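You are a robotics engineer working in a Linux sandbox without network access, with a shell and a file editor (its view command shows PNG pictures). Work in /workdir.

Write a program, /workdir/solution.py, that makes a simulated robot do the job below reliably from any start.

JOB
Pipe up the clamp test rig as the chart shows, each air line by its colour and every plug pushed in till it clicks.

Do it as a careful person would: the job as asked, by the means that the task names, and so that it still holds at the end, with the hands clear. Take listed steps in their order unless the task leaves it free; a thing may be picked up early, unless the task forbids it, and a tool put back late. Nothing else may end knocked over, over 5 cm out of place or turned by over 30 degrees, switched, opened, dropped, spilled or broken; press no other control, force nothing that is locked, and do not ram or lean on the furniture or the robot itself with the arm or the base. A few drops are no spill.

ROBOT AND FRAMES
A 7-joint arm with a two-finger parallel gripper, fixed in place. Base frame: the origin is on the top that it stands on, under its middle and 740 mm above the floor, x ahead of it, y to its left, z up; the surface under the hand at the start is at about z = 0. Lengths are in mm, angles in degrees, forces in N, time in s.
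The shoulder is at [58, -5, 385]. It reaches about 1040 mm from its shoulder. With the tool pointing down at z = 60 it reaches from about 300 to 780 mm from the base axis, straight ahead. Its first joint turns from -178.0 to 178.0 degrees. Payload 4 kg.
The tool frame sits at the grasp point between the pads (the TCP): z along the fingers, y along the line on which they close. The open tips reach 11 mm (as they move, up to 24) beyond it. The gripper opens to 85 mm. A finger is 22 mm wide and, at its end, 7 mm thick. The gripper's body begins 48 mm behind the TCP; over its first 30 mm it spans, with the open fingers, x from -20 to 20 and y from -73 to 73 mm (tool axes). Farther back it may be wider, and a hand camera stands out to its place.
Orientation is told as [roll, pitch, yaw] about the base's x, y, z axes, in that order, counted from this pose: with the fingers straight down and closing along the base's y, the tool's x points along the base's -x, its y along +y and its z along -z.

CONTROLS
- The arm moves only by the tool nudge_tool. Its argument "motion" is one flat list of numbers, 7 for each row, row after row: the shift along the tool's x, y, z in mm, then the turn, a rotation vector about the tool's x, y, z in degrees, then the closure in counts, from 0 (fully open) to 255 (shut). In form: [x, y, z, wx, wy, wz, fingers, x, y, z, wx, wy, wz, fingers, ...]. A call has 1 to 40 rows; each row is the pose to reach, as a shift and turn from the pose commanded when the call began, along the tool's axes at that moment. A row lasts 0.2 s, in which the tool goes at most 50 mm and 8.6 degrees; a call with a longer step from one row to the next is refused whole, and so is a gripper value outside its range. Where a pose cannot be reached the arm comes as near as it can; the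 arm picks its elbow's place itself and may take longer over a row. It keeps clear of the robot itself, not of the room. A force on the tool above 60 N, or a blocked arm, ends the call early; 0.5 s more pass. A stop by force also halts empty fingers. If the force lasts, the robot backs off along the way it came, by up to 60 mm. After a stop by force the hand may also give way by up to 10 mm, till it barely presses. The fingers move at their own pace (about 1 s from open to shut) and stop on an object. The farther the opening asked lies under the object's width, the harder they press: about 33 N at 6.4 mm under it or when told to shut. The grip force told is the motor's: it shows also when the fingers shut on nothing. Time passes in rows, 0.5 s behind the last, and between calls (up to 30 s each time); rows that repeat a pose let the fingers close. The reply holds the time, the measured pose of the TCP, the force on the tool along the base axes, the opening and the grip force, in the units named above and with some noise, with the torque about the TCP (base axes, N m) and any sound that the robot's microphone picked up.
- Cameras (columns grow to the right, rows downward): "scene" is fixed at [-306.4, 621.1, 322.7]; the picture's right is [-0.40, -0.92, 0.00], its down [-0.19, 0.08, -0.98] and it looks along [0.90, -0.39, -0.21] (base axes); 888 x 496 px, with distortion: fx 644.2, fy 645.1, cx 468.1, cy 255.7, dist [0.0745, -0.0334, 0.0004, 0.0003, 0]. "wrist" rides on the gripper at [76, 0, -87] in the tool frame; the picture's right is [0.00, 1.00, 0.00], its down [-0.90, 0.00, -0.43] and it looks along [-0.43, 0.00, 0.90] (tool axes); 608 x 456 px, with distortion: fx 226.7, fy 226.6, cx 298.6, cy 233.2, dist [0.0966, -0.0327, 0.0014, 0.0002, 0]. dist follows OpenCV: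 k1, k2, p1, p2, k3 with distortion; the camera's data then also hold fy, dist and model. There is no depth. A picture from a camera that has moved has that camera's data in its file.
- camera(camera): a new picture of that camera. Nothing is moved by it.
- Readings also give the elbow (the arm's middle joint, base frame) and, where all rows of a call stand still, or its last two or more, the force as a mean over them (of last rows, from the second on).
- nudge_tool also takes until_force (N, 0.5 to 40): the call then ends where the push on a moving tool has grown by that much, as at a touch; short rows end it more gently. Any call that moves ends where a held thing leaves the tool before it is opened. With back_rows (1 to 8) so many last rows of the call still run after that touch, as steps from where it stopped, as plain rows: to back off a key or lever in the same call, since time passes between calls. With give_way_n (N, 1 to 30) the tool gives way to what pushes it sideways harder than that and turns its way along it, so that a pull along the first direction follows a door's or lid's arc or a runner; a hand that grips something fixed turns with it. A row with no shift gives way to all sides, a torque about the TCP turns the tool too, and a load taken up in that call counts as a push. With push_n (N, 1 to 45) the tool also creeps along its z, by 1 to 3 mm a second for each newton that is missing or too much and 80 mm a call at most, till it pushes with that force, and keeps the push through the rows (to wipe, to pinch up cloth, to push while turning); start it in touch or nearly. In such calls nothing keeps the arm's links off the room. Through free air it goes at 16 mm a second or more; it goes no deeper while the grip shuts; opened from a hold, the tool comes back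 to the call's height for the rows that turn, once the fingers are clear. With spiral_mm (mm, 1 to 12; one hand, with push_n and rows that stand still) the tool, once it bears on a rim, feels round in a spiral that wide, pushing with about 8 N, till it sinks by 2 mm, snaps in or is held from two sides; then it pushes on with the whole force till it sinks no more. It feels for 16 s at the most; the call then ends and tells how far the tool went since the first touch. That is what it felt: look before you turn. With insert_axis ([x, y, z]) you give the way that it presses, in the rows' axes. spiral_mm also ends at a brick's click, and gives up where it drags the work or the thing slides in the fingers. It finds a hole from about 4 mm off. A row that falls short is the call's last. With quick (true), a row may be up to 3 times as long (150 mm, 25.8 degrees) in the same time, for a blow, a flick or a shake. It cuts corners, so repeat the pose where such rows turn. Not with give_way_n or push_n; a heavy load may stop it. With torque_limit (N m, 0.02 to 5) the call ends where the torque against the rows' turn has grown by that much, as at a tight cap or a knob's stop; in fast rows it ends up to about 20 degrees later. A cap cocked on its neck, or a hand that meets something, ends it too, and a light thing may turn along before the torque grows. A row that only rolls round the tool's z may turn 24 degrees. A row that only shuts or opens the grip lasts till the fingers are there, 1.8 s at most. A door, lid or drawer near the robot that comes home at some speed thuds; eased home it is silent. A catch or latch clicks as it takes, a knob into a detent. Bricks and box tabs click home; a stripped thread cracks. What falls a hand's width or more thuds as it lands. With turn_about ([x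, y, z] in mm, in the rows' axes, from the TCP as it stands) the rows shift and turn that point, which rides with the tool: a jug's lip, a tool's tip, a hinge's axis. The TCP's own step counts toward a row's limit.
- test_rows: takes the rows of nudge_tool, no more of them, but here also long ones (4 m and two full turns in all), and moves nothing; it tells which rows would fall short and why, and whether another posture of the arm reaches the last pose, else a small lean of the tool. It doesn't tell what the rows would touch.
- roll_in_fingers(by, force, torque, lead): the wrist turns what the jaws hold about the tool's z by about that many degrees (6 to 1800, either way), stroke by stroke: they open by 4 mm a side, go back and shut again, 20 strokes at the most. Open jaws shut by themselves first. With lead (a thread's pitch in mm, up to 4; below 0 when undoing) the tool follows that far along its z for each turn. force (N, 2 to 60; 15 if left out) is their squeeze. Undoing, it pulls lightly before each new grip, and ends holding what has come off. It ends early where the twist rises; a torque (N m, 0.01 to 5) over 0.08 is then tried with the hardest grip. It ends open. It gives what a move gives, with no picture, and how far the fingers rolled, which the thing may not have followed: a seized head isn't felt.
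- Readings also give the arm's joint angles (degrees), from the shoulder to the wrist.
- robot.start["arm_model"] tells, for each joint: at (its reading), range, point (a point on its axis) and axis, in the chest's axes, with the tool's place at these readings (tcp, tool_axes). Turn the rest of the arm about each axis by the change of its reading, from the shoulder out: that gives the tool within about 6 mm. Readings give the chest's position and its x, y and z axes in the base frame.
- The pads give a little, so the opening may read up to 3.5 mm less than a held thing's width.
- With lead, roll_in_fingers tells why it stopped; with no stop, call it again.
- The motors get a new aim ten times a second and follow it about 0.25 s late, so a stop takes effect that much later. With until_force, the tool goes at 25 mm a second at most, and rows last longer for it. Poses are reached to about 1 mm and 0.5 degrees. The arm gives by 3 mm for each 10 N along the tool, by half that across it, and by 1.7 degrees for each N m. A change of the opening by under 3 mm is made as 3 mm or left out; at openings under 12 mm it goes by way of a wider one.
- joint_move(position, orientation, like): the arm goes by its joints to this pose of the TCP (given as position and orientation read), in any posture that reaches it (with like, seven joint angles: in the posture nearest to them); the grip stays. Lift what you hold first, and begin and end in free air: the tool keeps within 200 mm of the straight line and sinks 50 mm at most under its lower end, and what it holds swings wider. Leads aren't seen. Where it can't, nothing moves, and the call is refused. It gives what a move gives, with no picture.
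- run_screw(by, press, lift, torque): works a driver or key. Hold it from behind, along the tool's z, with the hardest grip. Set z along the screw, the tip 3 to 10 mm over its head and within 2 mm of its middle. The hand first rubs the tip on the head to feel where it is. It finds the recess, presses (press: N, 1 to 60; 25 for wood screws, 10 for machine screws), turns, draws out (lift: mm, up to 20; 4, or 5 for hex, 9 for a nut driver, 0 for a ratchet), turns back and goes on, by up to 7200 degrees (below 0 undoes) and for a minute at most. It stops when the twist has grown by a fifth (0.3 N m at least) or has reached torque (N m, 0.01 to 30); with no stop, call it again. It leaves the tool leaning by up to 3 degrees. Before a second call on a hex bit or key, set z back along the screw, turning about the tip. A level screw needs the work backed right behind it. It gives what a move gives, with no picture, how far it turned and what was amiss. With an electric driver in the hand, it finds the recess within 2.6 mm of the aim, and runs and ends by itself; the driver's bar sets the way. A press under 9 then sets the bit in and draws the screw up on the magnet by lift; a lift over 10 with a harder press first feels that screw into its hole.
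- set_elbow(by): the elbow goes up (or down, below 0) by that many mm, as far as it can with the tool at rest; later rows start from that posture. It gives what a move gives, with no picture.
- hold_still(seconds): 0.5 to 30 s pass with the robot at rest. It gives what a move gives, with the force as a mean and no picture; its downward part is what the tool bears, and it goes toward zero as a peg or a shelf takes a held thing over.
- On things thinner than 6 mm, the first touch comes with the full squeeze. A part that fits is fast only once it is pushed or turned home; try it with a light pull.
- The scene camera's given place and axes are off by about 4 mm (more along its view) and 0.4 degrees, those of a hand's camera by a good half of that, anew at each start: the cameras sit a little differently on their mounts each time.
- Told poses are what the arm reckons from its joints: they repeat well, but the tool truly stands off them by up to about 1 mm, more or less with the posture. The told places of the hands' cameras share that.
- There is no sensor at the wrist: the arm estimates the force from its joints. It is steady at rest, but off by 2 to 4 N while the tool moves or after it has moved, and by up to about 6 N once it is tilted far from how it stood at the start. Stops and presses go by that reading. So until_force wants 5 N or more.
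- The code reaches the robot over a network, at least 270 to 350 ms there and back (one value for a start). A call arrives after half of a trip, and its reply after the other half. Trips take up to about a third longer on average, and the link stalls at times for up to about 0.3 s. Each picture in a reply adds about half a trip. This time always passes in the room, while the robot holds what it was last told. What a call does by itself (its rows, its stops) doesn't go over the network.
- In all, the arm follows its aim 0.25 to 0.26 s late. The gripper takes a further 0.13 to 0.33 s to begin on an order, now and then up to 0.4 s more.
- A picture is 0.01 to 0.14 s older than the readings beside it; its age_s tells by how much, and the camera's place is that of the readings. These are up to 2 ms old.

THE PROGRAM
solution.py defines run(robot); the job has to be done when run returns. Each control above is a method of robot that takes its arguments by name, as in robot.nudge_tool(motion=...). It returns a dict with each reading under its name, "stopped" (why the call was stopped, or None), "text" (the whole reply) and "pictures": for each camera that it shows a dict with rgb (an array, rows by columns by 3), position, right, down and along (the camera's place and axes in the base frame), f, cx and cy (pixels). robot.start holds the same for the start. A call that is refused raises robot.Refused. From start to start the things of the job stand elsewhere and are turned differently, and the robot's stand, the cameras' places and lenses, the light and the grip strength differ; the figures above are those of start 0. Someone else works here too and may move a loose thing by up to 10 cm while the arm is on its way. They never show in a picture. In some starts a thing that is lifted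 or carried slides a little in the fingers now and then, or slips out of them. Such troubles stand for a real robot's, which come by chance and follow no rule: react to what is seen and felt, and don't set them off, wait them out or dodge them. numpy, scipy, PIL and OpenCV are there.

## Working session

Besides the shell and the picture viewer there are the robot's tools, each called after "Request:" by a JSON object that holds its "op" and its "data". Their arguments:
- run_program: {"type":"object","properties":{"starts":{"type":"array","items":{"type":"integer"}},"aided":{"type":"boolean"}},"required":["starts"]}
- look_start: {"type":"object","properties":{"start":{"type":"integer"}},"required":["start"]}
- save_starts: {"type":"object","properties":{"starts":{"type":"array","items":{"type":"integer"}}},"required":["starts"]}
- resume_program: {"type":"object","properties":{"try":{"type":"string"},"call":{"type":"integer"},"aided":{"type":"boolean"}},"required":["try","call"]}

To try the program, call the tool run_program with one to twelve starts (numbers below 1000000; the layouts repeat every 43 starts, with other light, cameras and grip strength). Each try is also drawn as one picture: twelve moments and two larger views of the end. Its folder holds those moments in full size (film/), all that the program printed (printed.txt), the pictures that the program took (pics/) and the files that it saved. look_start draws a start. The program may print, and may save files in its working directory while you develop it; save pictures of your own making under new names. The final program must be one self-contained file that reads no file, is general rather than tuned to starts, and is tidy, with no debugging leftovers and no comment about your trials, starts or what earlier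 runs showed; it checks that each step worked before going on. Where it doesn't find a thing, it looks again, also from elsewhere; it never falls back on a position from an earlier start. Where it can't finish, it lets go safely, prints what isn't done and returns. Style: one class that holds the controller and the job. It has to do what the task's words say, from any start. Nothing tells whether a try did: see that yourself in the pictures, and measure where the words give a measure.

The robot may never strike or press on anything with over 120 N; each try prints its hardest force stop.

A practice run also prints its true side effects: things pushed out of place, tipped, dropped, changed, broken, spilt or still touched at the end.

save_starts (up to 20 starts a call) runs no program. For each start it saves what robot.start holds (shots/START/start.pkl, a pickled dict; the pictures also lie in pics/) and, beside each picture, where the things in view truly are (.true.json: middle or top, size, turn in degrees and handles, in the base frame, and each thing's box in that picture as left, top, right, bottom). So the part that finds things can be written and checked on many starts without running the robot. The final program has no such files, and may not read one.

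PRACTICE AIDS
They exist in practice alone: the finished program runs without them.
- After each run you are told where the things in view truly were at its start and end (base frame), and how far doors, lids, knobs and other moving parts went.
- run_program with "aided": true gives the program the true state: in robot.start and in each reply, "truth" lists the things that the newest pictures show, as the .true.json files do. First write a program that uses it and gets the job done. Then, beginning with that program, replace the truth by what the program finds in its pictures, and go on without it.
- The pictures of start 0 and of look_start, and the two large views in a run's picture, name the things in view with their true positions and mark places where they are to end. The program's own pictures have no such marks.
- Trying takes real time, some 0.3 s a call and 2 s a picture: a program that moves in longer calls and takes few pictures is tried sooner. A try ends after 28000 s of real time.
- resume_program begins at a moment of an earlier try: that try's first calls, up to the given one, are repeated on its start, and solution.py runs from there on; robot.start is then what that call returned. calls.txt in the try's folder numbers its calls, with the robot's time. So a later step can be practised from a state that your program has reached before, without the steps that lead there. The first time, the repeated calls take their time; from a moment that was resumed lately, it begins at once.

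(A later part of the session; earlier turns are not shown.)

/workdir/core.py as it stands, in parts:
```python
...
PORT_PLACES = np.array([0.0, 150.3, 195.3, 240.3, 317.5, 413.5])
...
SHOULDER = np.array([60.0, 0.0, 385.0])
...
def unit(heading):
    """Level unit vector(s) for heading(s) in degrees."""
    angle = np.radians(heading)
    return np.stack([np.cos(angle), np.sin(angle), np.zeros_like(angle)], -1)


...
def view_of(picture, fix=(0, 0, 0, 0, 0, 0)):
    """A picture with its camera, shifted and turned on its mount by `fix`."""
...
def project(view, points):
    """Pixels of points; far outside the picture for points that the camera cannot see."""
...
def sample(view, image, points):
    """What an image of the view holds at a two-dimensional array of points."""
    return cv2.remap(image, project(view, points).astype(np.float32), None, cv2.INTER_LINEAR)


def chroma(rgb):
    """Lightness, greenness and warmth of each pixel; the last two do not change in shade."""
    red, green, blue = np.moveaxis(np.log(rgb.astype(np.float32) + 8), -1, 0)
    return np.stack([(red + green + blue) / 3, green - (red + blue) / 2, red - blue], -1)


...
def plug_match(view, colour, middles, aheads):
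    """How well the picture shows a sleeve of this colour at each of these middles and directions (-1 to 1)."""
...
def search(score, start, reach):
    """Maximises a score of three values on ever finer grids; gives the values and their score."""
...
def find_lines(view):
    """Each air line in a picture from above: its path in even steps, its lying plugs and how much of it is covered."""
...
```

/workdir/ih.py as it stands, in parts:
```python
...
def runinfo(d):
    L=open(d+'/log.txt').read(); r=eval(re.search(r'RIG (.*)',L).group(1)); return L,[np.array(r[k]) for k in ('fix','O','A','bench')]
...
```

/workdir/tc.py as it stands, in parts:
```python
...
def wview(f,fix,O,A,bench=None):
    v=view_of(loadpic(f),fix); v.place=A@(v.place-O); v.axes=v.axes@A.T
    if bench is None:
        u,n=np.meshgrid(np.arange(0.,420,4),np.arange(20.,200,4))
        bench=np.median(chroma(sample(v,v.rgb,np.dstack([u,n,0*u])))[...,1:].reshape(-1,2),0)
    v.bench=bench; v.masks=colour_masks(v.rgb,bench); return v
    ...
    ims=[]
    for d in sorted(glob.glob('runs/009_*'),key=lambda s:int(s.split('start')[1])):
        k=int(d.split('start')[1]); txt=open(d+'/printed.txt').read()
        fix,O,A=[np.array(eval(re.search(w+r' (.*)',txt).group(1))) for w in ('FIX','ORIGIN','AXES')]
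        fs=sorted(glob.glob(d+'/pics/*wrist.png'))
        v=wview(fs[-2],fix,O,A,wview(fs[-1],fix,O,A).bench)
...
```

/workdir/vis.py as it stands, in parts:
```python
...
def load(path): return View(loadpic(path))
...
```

View /workdir/view/z.png

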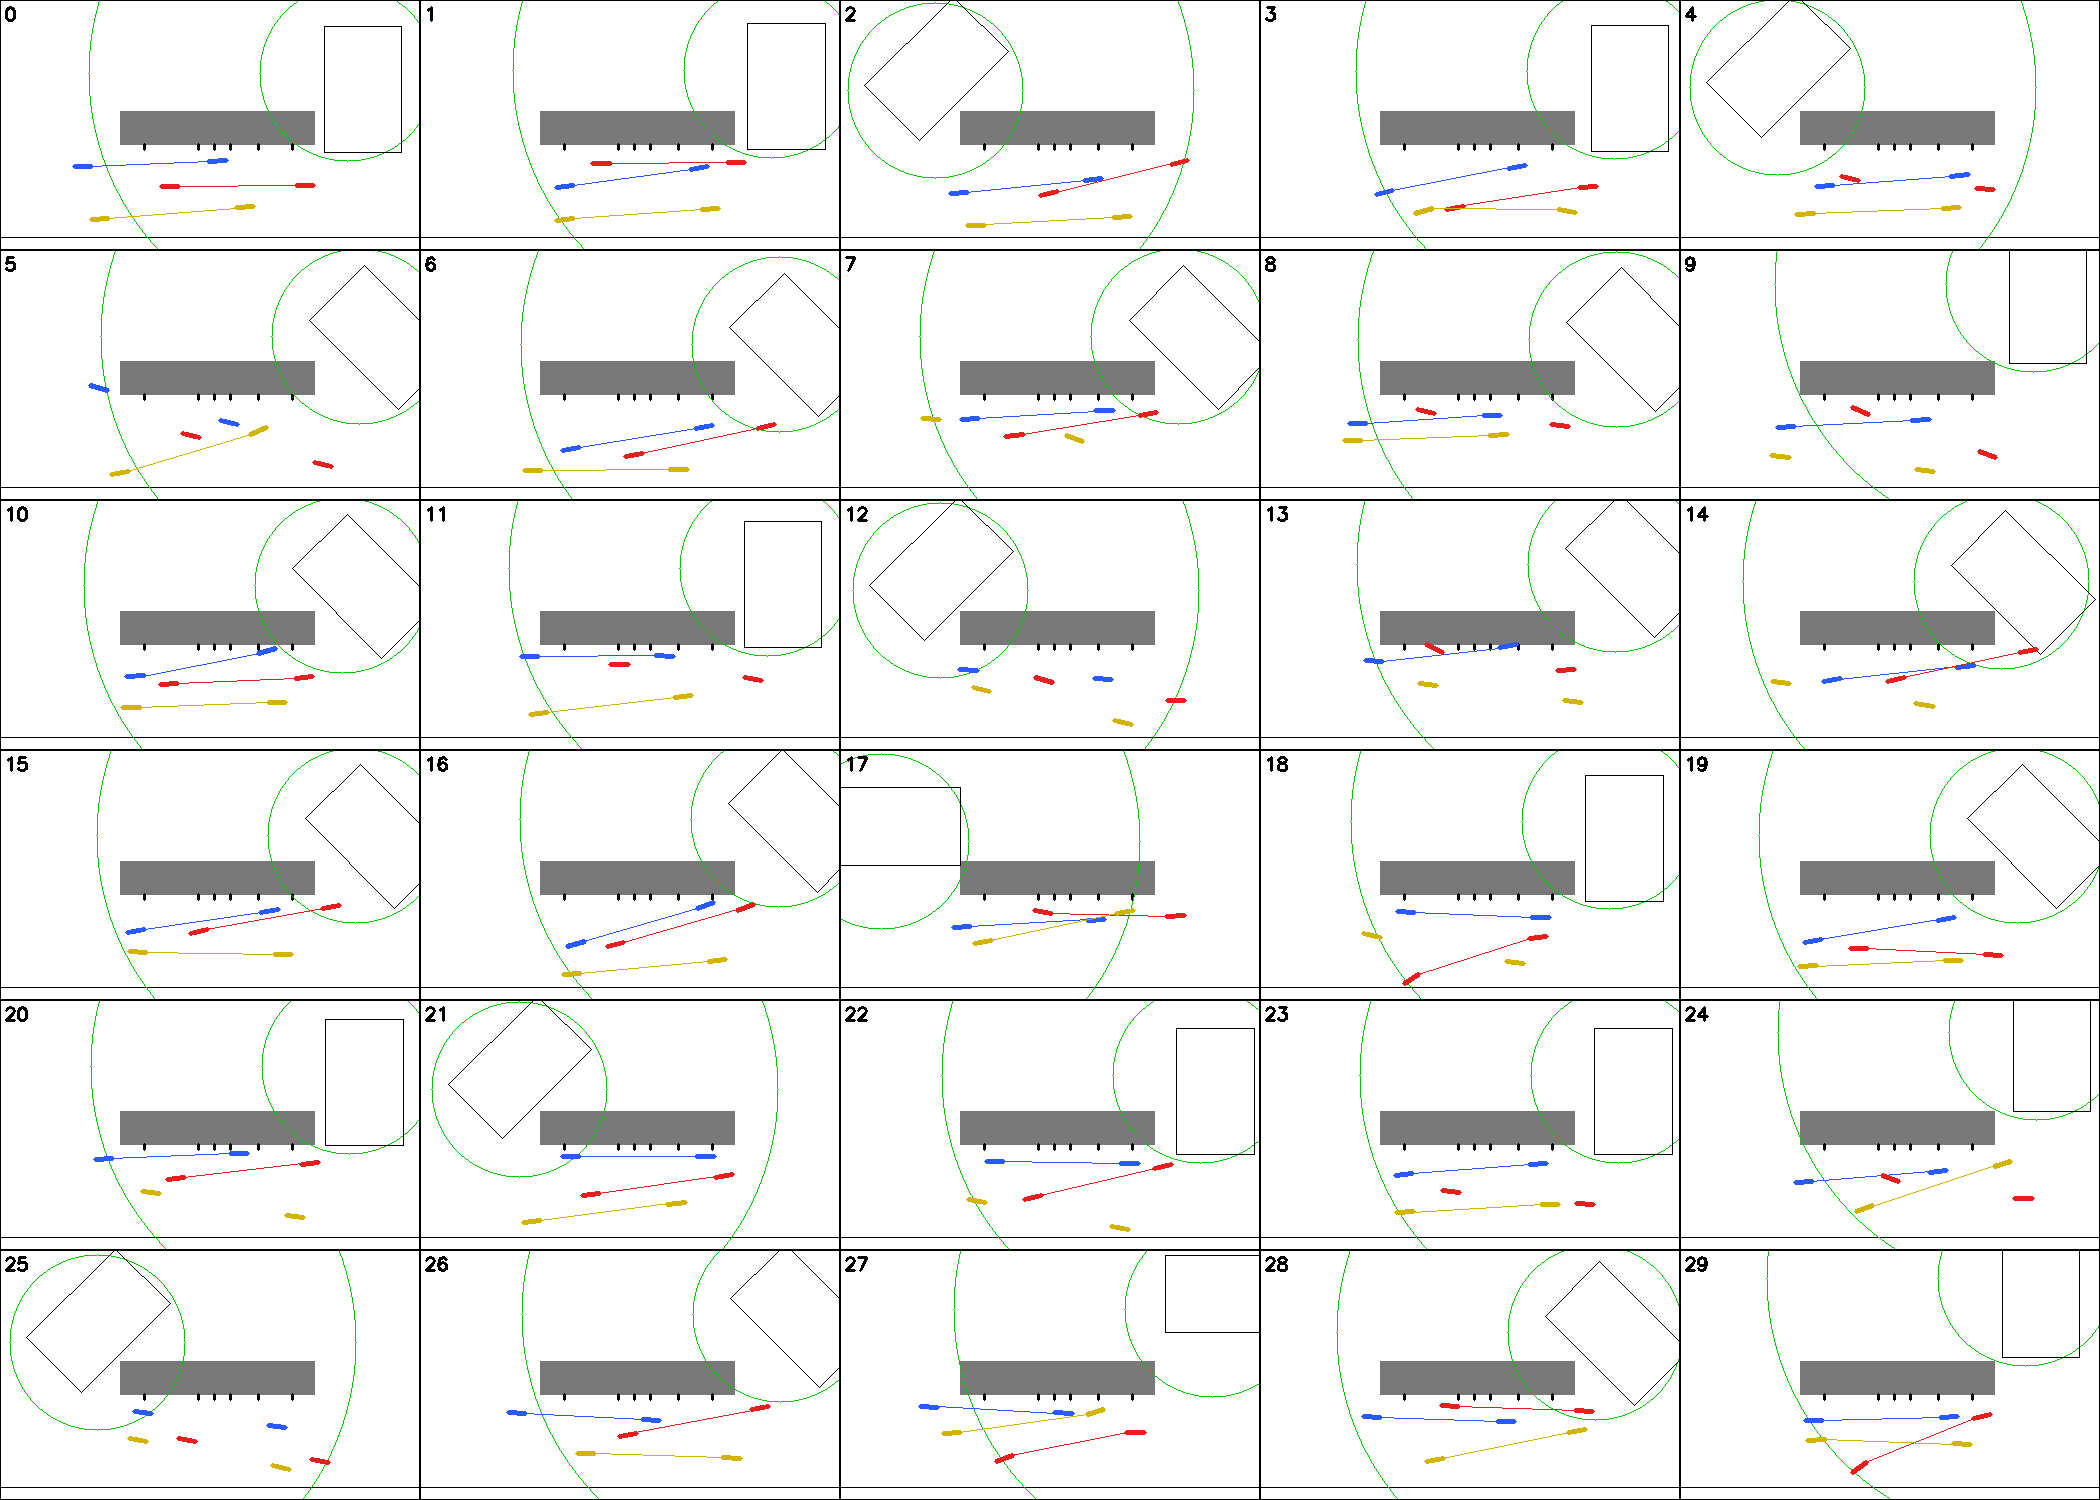

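```bash
cd /workdir && cat > t1.py <<'EOF'
import pickle, numpy as np, cv2
from core import *
rigs=pickle.load(open('rigs.pkl','rb'))
for k in range(30):
    s=pickle.load(open(f'shots/{k}/start.pkl','rb'))
    x,y,th=rigs[k]; O=np.array([x,y,0]); S=np.array([np.cos(th),np.sin(th),0]); N=np.array([S[1],-S[0],0])
    out=[]
    for c in ('scene','wrist'):
        v=view_of(s['pictures'][c]); ch=chroma(cv2.GaussianBlur(v.rgb,(0,0),2))
        u,n=np.meshgrid(np.arange(0.,420,4),np.arange(20.,200,4)); P=O+u[...,None]*S+n[...,None]*N
        px=project(v,P); ok=(px[...,0]>0)&(px[...,0]<v.rgb.shape[1])&(px[...,1]>0)&(px[...,1]<v.rgb.shape[0])
        b=np.median(sample(v,ch,P)[ok],0) if ok.any() else [0,0,0]
        out.append('%s bench L%.1f g%.2f w%.2f | g pct %s w med %.2f'%(c[0],*b,np.round(np.percentile(ch[...,1],[10,25,50,90,97]),2),np.median(ch[...,2])))
    print(k,*out)
EOF
python t1.py
```

```text
0 s bench L4.7 g0.19 w0.13 | g pct [0.04 0.05 0.05 0.18 0.19] w med 0.16 w bench L4.8 g0.16 w0.14 | g pct [0.03 0.04 0.05 0.18 0.19] w med 0.17
1 s bench L4.5 g0.17 w-0.01 | g pct [0.02 0.03 0.03 0.16 0.17] w med 0.02 w bench L4.8 g0.15 w0.06 | g pct [0.01 0.02 0.03 0.15 0.16] w med 0.09
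2 s bench L4.7 g0.18 w0.08 | g pct [0.04 0.05 0.06 0.18 0.19] w med 0.10 w bench L4.7 g0.16 w0.12 | g pct [0.03 0.04 0.05 0.17 0.18] w med 0.15
3 s bench L4.6 g0.16 w-0.12 | g pct [0.02 0.03 0.04 0.17 0.18] w med -0.10 w bench L4.7 g0.15 w-0.11 | g pct [0.02 0.02 0.03 0.16 0.17] w med -0.08
4 s bench L4.6 g0.15 w-0.04 | g pct [0.01 0.02 0.02 0.16 0.16] w med -0.02 w bench L4.7 g0.13 w-0.01 | g pct [0.   0.01 0.02 0.14 0.15] w med 0.02
5 s bench L4.5 g0.16 w-0.03 | g pct [0.01 0.02 0.02 0.16 0.17] w med -0.02 w bench L4.7 g0.10 w0.27 | g pct [-0.03 -0.02 -0.01  0.12  0.13] w med 0.31
6 s bench L4.7 g0.15 w0.10 | g pct [0.01 0.01 0.02 0.15 0.16] w med 0.12 w bench L4.7 g0.13 w0.11 | g pct [0.   0.02 0.03 0.15 0.16] w med 0.13
7 s bench L4.5 g0.17 w0.06 | g pct [0.02 0.03 0.03 0.17 0.17] w med 0.08 w bench L4.7 g0.16 w0.05 | g pct [0.02 0.03 0.04 0.16 0.17] w med 0.08
8 s bench L4.4 g0.16 w0.04 | g pct [0.01 0.02 0.03 0.16 0.17] w med 0.06 w bench L4.7 g0.16 w-0.03 | g pct [0.03 0.04 0.05 0.17 0.18] w med 0.00
9 s bench L4.6 g0.16 w0.07 | g pct [0.02 0.02 0.03 0.16 0.17] w med 0.09 w bench L4.7 g0.16 w0.05 | g pct [0.01 0.02 0.04 0.16 0.17] w med 0.07
10 s bench L4.4 g0.16 w0.03 | g pct [0.02 0.03 0.04 0.17 0.17] w med 0.05 w bench L4.7 g0.15 w0.06 | g pct [0.03 0.04 0.05 0.17 0.18] w med 0.09
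11 s bench L4.5 g0.17 w0.06 | g pct [0.02 0.03 0.04 0.17 0.18] w med 0.08 w bench L4.7 g0.18 w0.03 | g pct [0.04 0.05 0.06 0.18 0.19] w med 0.04
12 s bench L4.5 g0.17 w0.09 | g pct [0.04 0.04 0.05 0.17 0.18] w med 0.12 w bench L4.6 g0.16 w0.11 | g pct [0.03 0.04 0.05 0.17 0.18] w med 0.15
13 s bench L4.6 g0.16 w0.05 | g pct [0.01 0.02 0.02 0.16 0.16] w med 0.07 w bench L4.7 g0.16 w0.06 | g pct [0.01 0.02 0.03 0.16 0.16] w med 0.09
14 s bench L4.6 g0.15 w0.04 | g pct [0.01 0.01 0.02 0.15 0.16] w med 0.07 w bench L4.8 g0.13 w0.04 | g pct [0.   0.01 0.02 0.15 0.15] w med 0.08
15 s bench L4.6 g0.16 w-0.03 | g pct [0.02 0.03 0.03 0.16 0.17] w med -0.01 w bench L4.7 g0.13 w0.08 | g pct [0.   0.01 0.03 0.15 0.16] w med 0.11
16 s bench L4.7 g0.19 w0.04 | g pct [0.05 0.06 0.07 0.2  0.2 ] w med 0.06 w bench L4.9 g0.18 w0.04 | g pct [0.04 0.06 0.07 0.19 0.2 ] w med 0.06
17 s bench L4.6 g0.17 w0.12 | g pct [0.02 0.03 0.03 0.17 0.17] w med 0.14 w bench L4.8 g0.15 w0.11 | g pct [0.   0.02 0.03 0.15 0.16] w med 0.12
18 s bench L4.5 g0.17 w-0.02 | g pct [0.03 0.03 0.04 0.17 0.18] w med 0.00 w bench L4.7 g0.14 w0.01 | g pct [0.01 0.02 0.03 0.15 0.16] w med 0.04
19 s bench L4.4 g0.15 w0.08 | g pct [0.01 0.01 0.02 0.15 0.16] w med 0.11 w bench L4.7 g0.15 w0.05 | g pct [0.02 0.03 0.04 0.16 0.17] w med 0.09
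20 s bench L4.6 g0.16 w-0.00 | g pct [0.02 0.02 0.03 0.16 0.16] w med 0.02 w bench L4.6 g0.15 w0.04 | g pct [0.01 0.02 0.03 0.16 0.17] w med 0.07
21 s bench L4.6 g0.17 w-0.02 | g pct [0.04 0.04 0.05 0.18 0.19] w med -0.01 w bench L4.8 g0.14 w0.23 | g pct [0.02 0.03 0.04 0.16 0.17] w med 0.24
22 s bench L4.6 g0.17 w0.10 | g pct [0.03 0.03 0.04 0.17 0.18] w med 0.13 w bench L4.8 g0.19 w0.00 | g pct [0.06 0.06 0.07 0.2  0.2 ] w med 0.04
23 s bench L4.5 g0.17 w0.12 | g pct [0.03 0.04 0.04 0.17 0.18] w med 0.15 w bench L5.0 g0.16 w0.08 | g pct [0.03 0.03 0.04 0.17 0.17] w med 0.11
24 s bench L4.6 g0.17 w0.12 | g pct [0.03 0.03 0.04 0.17 0.18] w med 0.14 w bench L4.8 g0.16 w0.11 | g pct [0.03 0.03 0.04 0.17 0.18] w med 0.14
25 s bench L4.6 g0.17 w0.00 | g pct [0.03 0.03 0.04 0.17 0.18] w med 0.03 w bench L4.8 g0.14 w0.11 | g pct [0.   0.02 0.04 0.15 0.16] w med 0.13
26 s bench L4.7 g0.16 w0.10 | g pct [0.02 0.03 0.04 0.17 0.17] w med 0.12 w bench L4.9 g0.18 w0.00 | g pct [0.05 0.05 0.06 0.19 0.19] w med 0.02
27 s bench L4.7 g0.16 w0.02 | g pct [0.02 0.03 0.03 0.17 0.17] w med 0.04 w bench L4.9 g0.15 w0.03 | g pct [0.02 0.03 0.04 0.15 0.17] w med 0.05
28 s bench L4.5 g0.17 w0.03 | g pct [0.03 0.03 0.04 0.17 0.18] w med 0.05 w bench L4.8 g0.17 w0.07 | g pct [0.04 0.05 0.05 0.18 0.18] w med 0.10
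29 s bench L4.8 g0.15 w0.06 | g pct [0.01 0.01 0.02 0.15 0.16] w med 0.09 w bench L4.8 g0.14 w0.04 | g pct [0.   0.01 0.02 0.14 0.16] w med 0.07
```

```bash
cd /workdir && cat > t2.py <<'EOF'
import glob,re,numpy as np,cv2
from tc import *
from scipy.spatial.distance import cdist
ims=[]
for d in sorted(glob.glob('runs/009_*'),key=lambda s:int(s.split('start')[1])):
    k=int(d.split('start')[1]); txt=open(d+'/printed.txt').read()
    fix,O,A=[np.array(eval(re.search(w+r' (.*)',txt).group(1))) for w in ('FIX','ORIGIN','AXES')]
    v=wview(sorted(glob.glob(d+'/pics/*wrist.png'))[-1],fix,O,A)
    L=find_lines(v)
    for a in L:
        for b in L:
            if a<b:
                D=cdist(L[a].path,L[b].path)
                if D.min()<12:
                    r={}
                    for p,q,dd in ((a,b,D.min(1)),(b,a,D.min(0))):
                        pts=L[p].path[None]; own=sample(v,v.masks[p],pts)[0]; oth=sample(v,v.masks[q],pts)[0]
                        m=dd<12; m[:3]=m[-3:]=False
                        r[p]=(round(float(own[m].min(initial=1)),2), int((oth>own).sum()))
                    print(k,'%.0f'%D.min(),r)
                    c=L[a].path[np.unravel_index(D.argmin(),D.shape)[0]]
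                    u,n=np.meshgrid(np.arange(-80,80,.5),np.arange(-40,40,.5))
                    im=sample(v,v.rgb,c+np.dstack([u,n,0*u])).copy(); cv2.putText(im,f'{k} {a[0]}{b[0]}',(4,20),0,0.6,(255,255,255),2); ims.append(im)
ims+= [ims[0]*0]*(-len(ims)%4)
Image.fromarray(np.vstack([np.hstack(ims[i:i+4]) for i in range(0,len(ims),4)])).save('view/z.png')
EOF
python t2.py
```

```text
3 1 {'red': (0.94, 0), 'yellow': (0.0, 32)}
5 0 {'red': (0.0, 7), 'yellow': (0.73, 0)}
7 0 {'red': (0.0, 11), 'yellow': (0.87, 0)}
9 0 {'blue': (0.0, 8), 'red': (0.93, 0)}
13 1 {'blue': (0.0, 6), 'red': (0.9, 0)}
14 1 {'blue': (0.86, 0), 'red': (0.0, 17)}
17 0 {'blue': (0.0, 25), 'red': (0.72, 0)}
17 0 {'blue': (0.0, 0), 'yellow': (0.0, 20)}
17 1 {'red': (0.79, 0), 'yellow': (0.0, 25)}
24 10 {'blue': (0.83, 0), 'red': (1.0, 0)}
24 1 {'red': (0.95, 0), 'yellow': (0.0, 6)}
29 1 {'red': (0.91, 0), 'yellow': (0.0, 5)}
```

View /workdir/view/z.png

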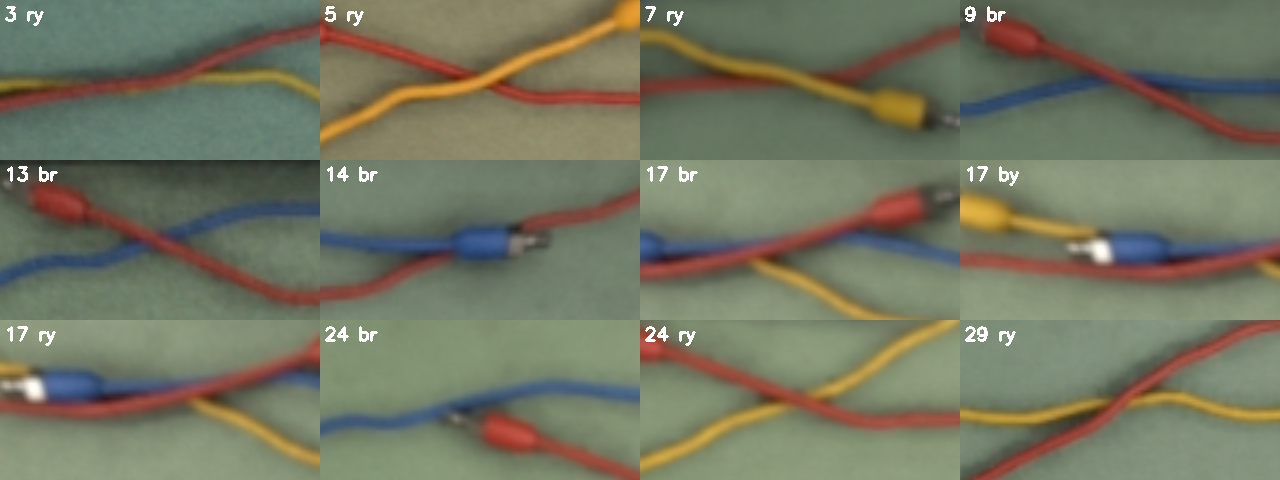

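```bash
cd /workdir && cat > t3.py <<'EOF'
import glob,re,json,numpy as np,cv2
from tc import *
from ih import runinfo
for d in sorted(glob.glob('runs/009_*'),key=lambda s:int(s.split('start')[1])):
    k=int(d.split('start')[1]); txt=open(d+'/printed.txt').read()
    fix,O,A=[np.array(eval(re.search(w+r' (.*)',txt).group(1))) for w in ('FIX','ORIGIN','AXES')]
    v=wview(sorted(glob.glob(d+'/pics/*wrist.png'))[-1],fix,O,A)
    e=[]
    for u0 in (-50,200,450):
        u,n=np.meshgrid(np.arange(u0,u0+100.,4),np.arange(200.,330,1))
        g=np.median(chroma(sample(v,v.rgb,np.dstack([u,n,0*u])))[...,1],1)-v.bench[0]
        e.append(n[np.argmax(g<-0.07),0])
    print(k,e,'shoulder',np.round(A@(SHOULDER-O)),'det',round(np.linalg.det(A)))
def port_plug(view,colour,u):
    n,du=[g.ravel() for g in np.meshgrid(np.arange(10,34,0.25),np.arange(-3,3.1,1))]
    m=plug_match(view,colour,np.column_stack([u+du,n,0*n+45]),unit(0*n+270)); return n[m.argmax()],m.max()
for k in (0,2,7,13):
    d=f'runs/010_start{k}'; L,(fix,O,A,bench)=runinfo(d)
    piping=eval(re.search(r'PIPING (.*) shoulder',L).group(1)); ports=PORT_PLACES if piping['blue'][0]==0 else 413.5-PORT_PLACES[::-1]
    fs=[f for f in sorted(glob.glob(d+'/pics/*wrist.json'))[7:] if json.load(open(f))['position'][2]>380]
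    for f in fs[::3]+fs[-1:]:
        v=wview(f[:-5]+'.png',fix,O,A,bench)
        print(k,' '.join('%.1f/%.2f'%port_plug(v,c,ports[p]) for c in piping for p in piping[c]))
    recs=[]
    for l in L.splitlines():
        if ' take ' in l: col=l.split()[2]; h=float(re.search(r'held \(\S+ (\S+)\)',l).group(1))
        if 'in_hand' in l: recs.append((col,h,re.search(r'true (.*) dh',l).group(1)))
    fs=[f for f in sorted(glob.glob(d+'/pics/*wrist.json'))[6:] if 120<json.load(open(f))['position'][2]<175]
    for f,(col,h,tr) in list(zip(fs,recs))[1::2]:
        v=wview(f[:-5]+'.png',fix,O,A,bench); v0=wview(f[:-5]+'.png',fix*0,O,A,bench)
        M=np.array([[0,1,0],[-0.9026,0,-0.4305],[-0.4305,0,0.9026]]); T=M.T@v0.axes
        tcp=v0.place-np.array([76,0,-87])@T; ahead,down=-T[0],T[2]
        t,y=np.meshgrid(np.arange(-35.,30,0.25),np.arange(-6.,6.1,1))
        sl=sample(v,v.masks[col],tcp+h*down+t[...,None]*ahead+y[...,None]*np.cross(ahead,down)).mean(0)
        print('   ',col[0],t[0,sl>0.8*sl.max()][[0,-1]],'%.2f'%sl.max(),tr)
EOF
python t3.py
```

```text
0 [np.float64(257.0), np.float64(257.0), np.float64(256.0)] shoulder [ 575. -201.  385.] det -1
1 [np.float64(258.0), np.float64(258.0), np.float64(257.0)] shoulder [ 576. -199.  385.] det -1
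2 [np.float64(257.0), np.float64(257.0), np.float64(258.0)] shoulder [ 536. -157.  385.] det 1
3 [np.float64(258.0), np.float64(257.0), np.float64(256.0)] shoulder [ 577. -198.  385.] det -1
5 [np.float64(257.0), np.float64(257.0), np.float64(257.0)] shoulder [ 593. -155.  385.] det -1
7 [np.float64(257.0), np.float64(257.0), np.float64(256.0)] shoulder [ 544. -156.  385.] det -1
9 [np.float64(257.0), np.float64(257.0), np.float64(257.0)] shoulder [ 576. -298.  385.] det -1
13 [np.float64(257.0), np.float64(257.0), np.float64(256.0)] shoulder [ 593. -205.  385.] det -1
14 [np.float64(258.0), np.float64(258.0), np.float64(257.0)] shoulder [ 493. -158.  385.] det -1
17 [np.float64(257.0), np.float64(258.0), np.float64(258.0)] shoulder [ 678. -137.  385.] det 1
24 [np.float64(257.0), np.float64(257.0), np.float64(257.0)] shoulder [ 575. -299.  385.] det -1
29 [np.float64(257.0), np.float64(257.0), np.float64(256.0)] shoulder [ 577. -299.  385.] det -1
0 10.0/0.00 10.0/0.00 16.5/0.00 18.0/0.00 33.5/0.10 10.0/0.06
0 10.0/0.00 10.0/0.00 15.0/0.01 18.0/0.00 10.8/0.05 10.0/0.01
0 20.5/0.92 10.0/0.00 12.0/0.00 12.8/0.00 10.0/0.07 10.0/0.05
0 20.5/0.93 20.0/0.91 33.8/0.00 13.2/0.00 10.0/0.05 10.0/0.03
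0 20.8/0.93 20.5/0.92 25.5/0.92 19.8/0.91 20.5/0.86 10.0/0.04
0 20.8/0.93 21.0/0.92 25.5/0.91 19.8/0.92 21.0/0.87 20.0/0.87
    b [-14.75  14.25] 1.00 (-0.9 17.1 0.7) tilt 90
    b [-12.5  17. ] 1.00 (1.7 16.7 -0.2) tilt 90
    r [-19.    10.75] 1.00 (-2.8 17.8 0.8) tilt 104
    r [-12.5   17.25] 1.00 (1.1 16.4 0.2) tilt 90
    y [-14.5   14.75] 1.00 (-0.6 17.0 -0.3) tilt 90
    y [-13.25  16.  ] 1.00 (0.9 16.4 -0.8) tilt 90
2 10.0/0.00 10.0/0.00 11.8/-0.00 10.0/0.00 10.0/0.00 10.0/0.00
2 10.0/0.00 10.0/0.00 30.8/0.00 11.5/0.00 10.0/0.00 10.0/0.00
2 10.0/0.00 10.0/0.00 11.8/0.00 10.8/0.00 20.2/0.90 20.0/0.89
2 20.0/0.89 10.0/0.00 18.5/0.89 19.8/0.89 19.8/0.90 19.8/0.89
2 20.5/0.89 20.5/0.90 19.0/0.89 20.5/0.90 20.0/0.90 20.2/0.90
    y [-14.    15.75] 1.00 (-0.2 17.0 -0.1) tilt 93
    y [-12.75  16.25] 1.00 (0.4 15.7 0.2) tilt 91
    r [-14.   14.5] 1.00 (-0.3 17.0 0.3) tilt 90
    r [-13.75  14.75] 1.00 (0.2 17.2 0.0) tilt 90
    b [-14.5  13.5] 1.00 (-0.7 16.7 0.2) tilt 91
    b [-12.   16.5] 1.00 (1.7 15.3 -0.2) tilt 91
7 10.0/0.00 10.0/0.00 10.0/0.00 10.0/0.00 10.0/0.00 10.0/0.00
7 10.0/0.00 10.0/0.00 10.0/0.00 10.0/0.00 10.0/0.00 10.0/0.00
7 20.0/0.92 10.0/0.00 10.0/0.00 10.0/0.00 10.0/0.00 10.0/0.00
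7 20.0/0.91 19.5/0.91 10.0/0.00 10.0/0.00 10.0/0.00 10.0/0.00
7 20.5/0.92 20.2/0.90 20.2/0.91 10.0/0.00 10.0/0.00 10.0/0.00
7 20.2/0.92 19.8/0.91 20.2/0.91 18.8/0.90 10.0/0.00 10.0/0.00
7 20.2/0.92 20.0/0.90 20.2/0.90 19.0/0.90 20.2/0.88 10.0/0.00
7 20.0/0.92 19.8/0.91 20.0/0.90 18.8/0.90 20.2/0.89 19.0/0.90
    b [-13.5   14.75] 1.00 (0.7 18.8 0.8) tilt 90
    b [-13.  16.] 1.00 (0.4 16.1 0.4) tilt 90
    r [-14.    14.75] 1.00 (-0.7 16.9 -0.2) tilt 90
    r [-12.75  16.5 ] 1.00 (0.3 16.6 0.8) tilt 90
    y [-14.    14.75] 1.00 (0.3 17.0 0.0) tilt 91
    y [-12.    15.25] 1.00 (1.1 16.8 0.2) tilt 91
13 12.2/0.00 10.0/0.00 10.0/0.00 10.0/0.02 10.0/0.00 10.0/0.00
13 10.0/0.00 10.0/0.00 10.0/0.00 10.0/0.03 10.0/0.00 10.0/0.00
13 20.8/0.93 10.0/0.00 11.0/0.01 10.0/0.00 10.0/0.00 10.0/0.00
13 20.2/0.93 10.0/0.00 10.0/0.00 10.0/0.01 10.0/0.00 10.0/0.01
13 20.8/0.92 10.0/0.00 11.0/0.00 10.0/0.01 10.0/0.00 10.0/0.00
13 20.5/0.93 10.0/0.00 20.0/0.91 10.0/0.02 10.0/0.00 10.0/0.00
13 20.2/0.93 10.0/0.00 20.2/0.91 20.2/0.91 10.0/0.00 10.0/0.01
13 20.2/0.92 10.0/0.00 19.5/0.91 19.5/0.91 20.0/0.88 19.2/0.89
13 20.2/0.92 10.0/0.00 19.5/0.91 19.5/0.91 20.0/0.88 19.2/0.89
    b [-12.5  17. ] 1.00 (2.7 16.3 -0.7) tilt 92
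    r [-13.5  16. ] 1.00 (1.3 17.3 -1.2) tilt 90
    r [-12.5  16.5] 1.00 (1.7 16.4 -0.6) tilt 91
    y [-12.5   16.25] 1.00 (1.4 16.1 -0.9) tilt 90
    y [-13.75  15.25] 1.00 (-0.1 17.8 -0.5) tilt 91
```

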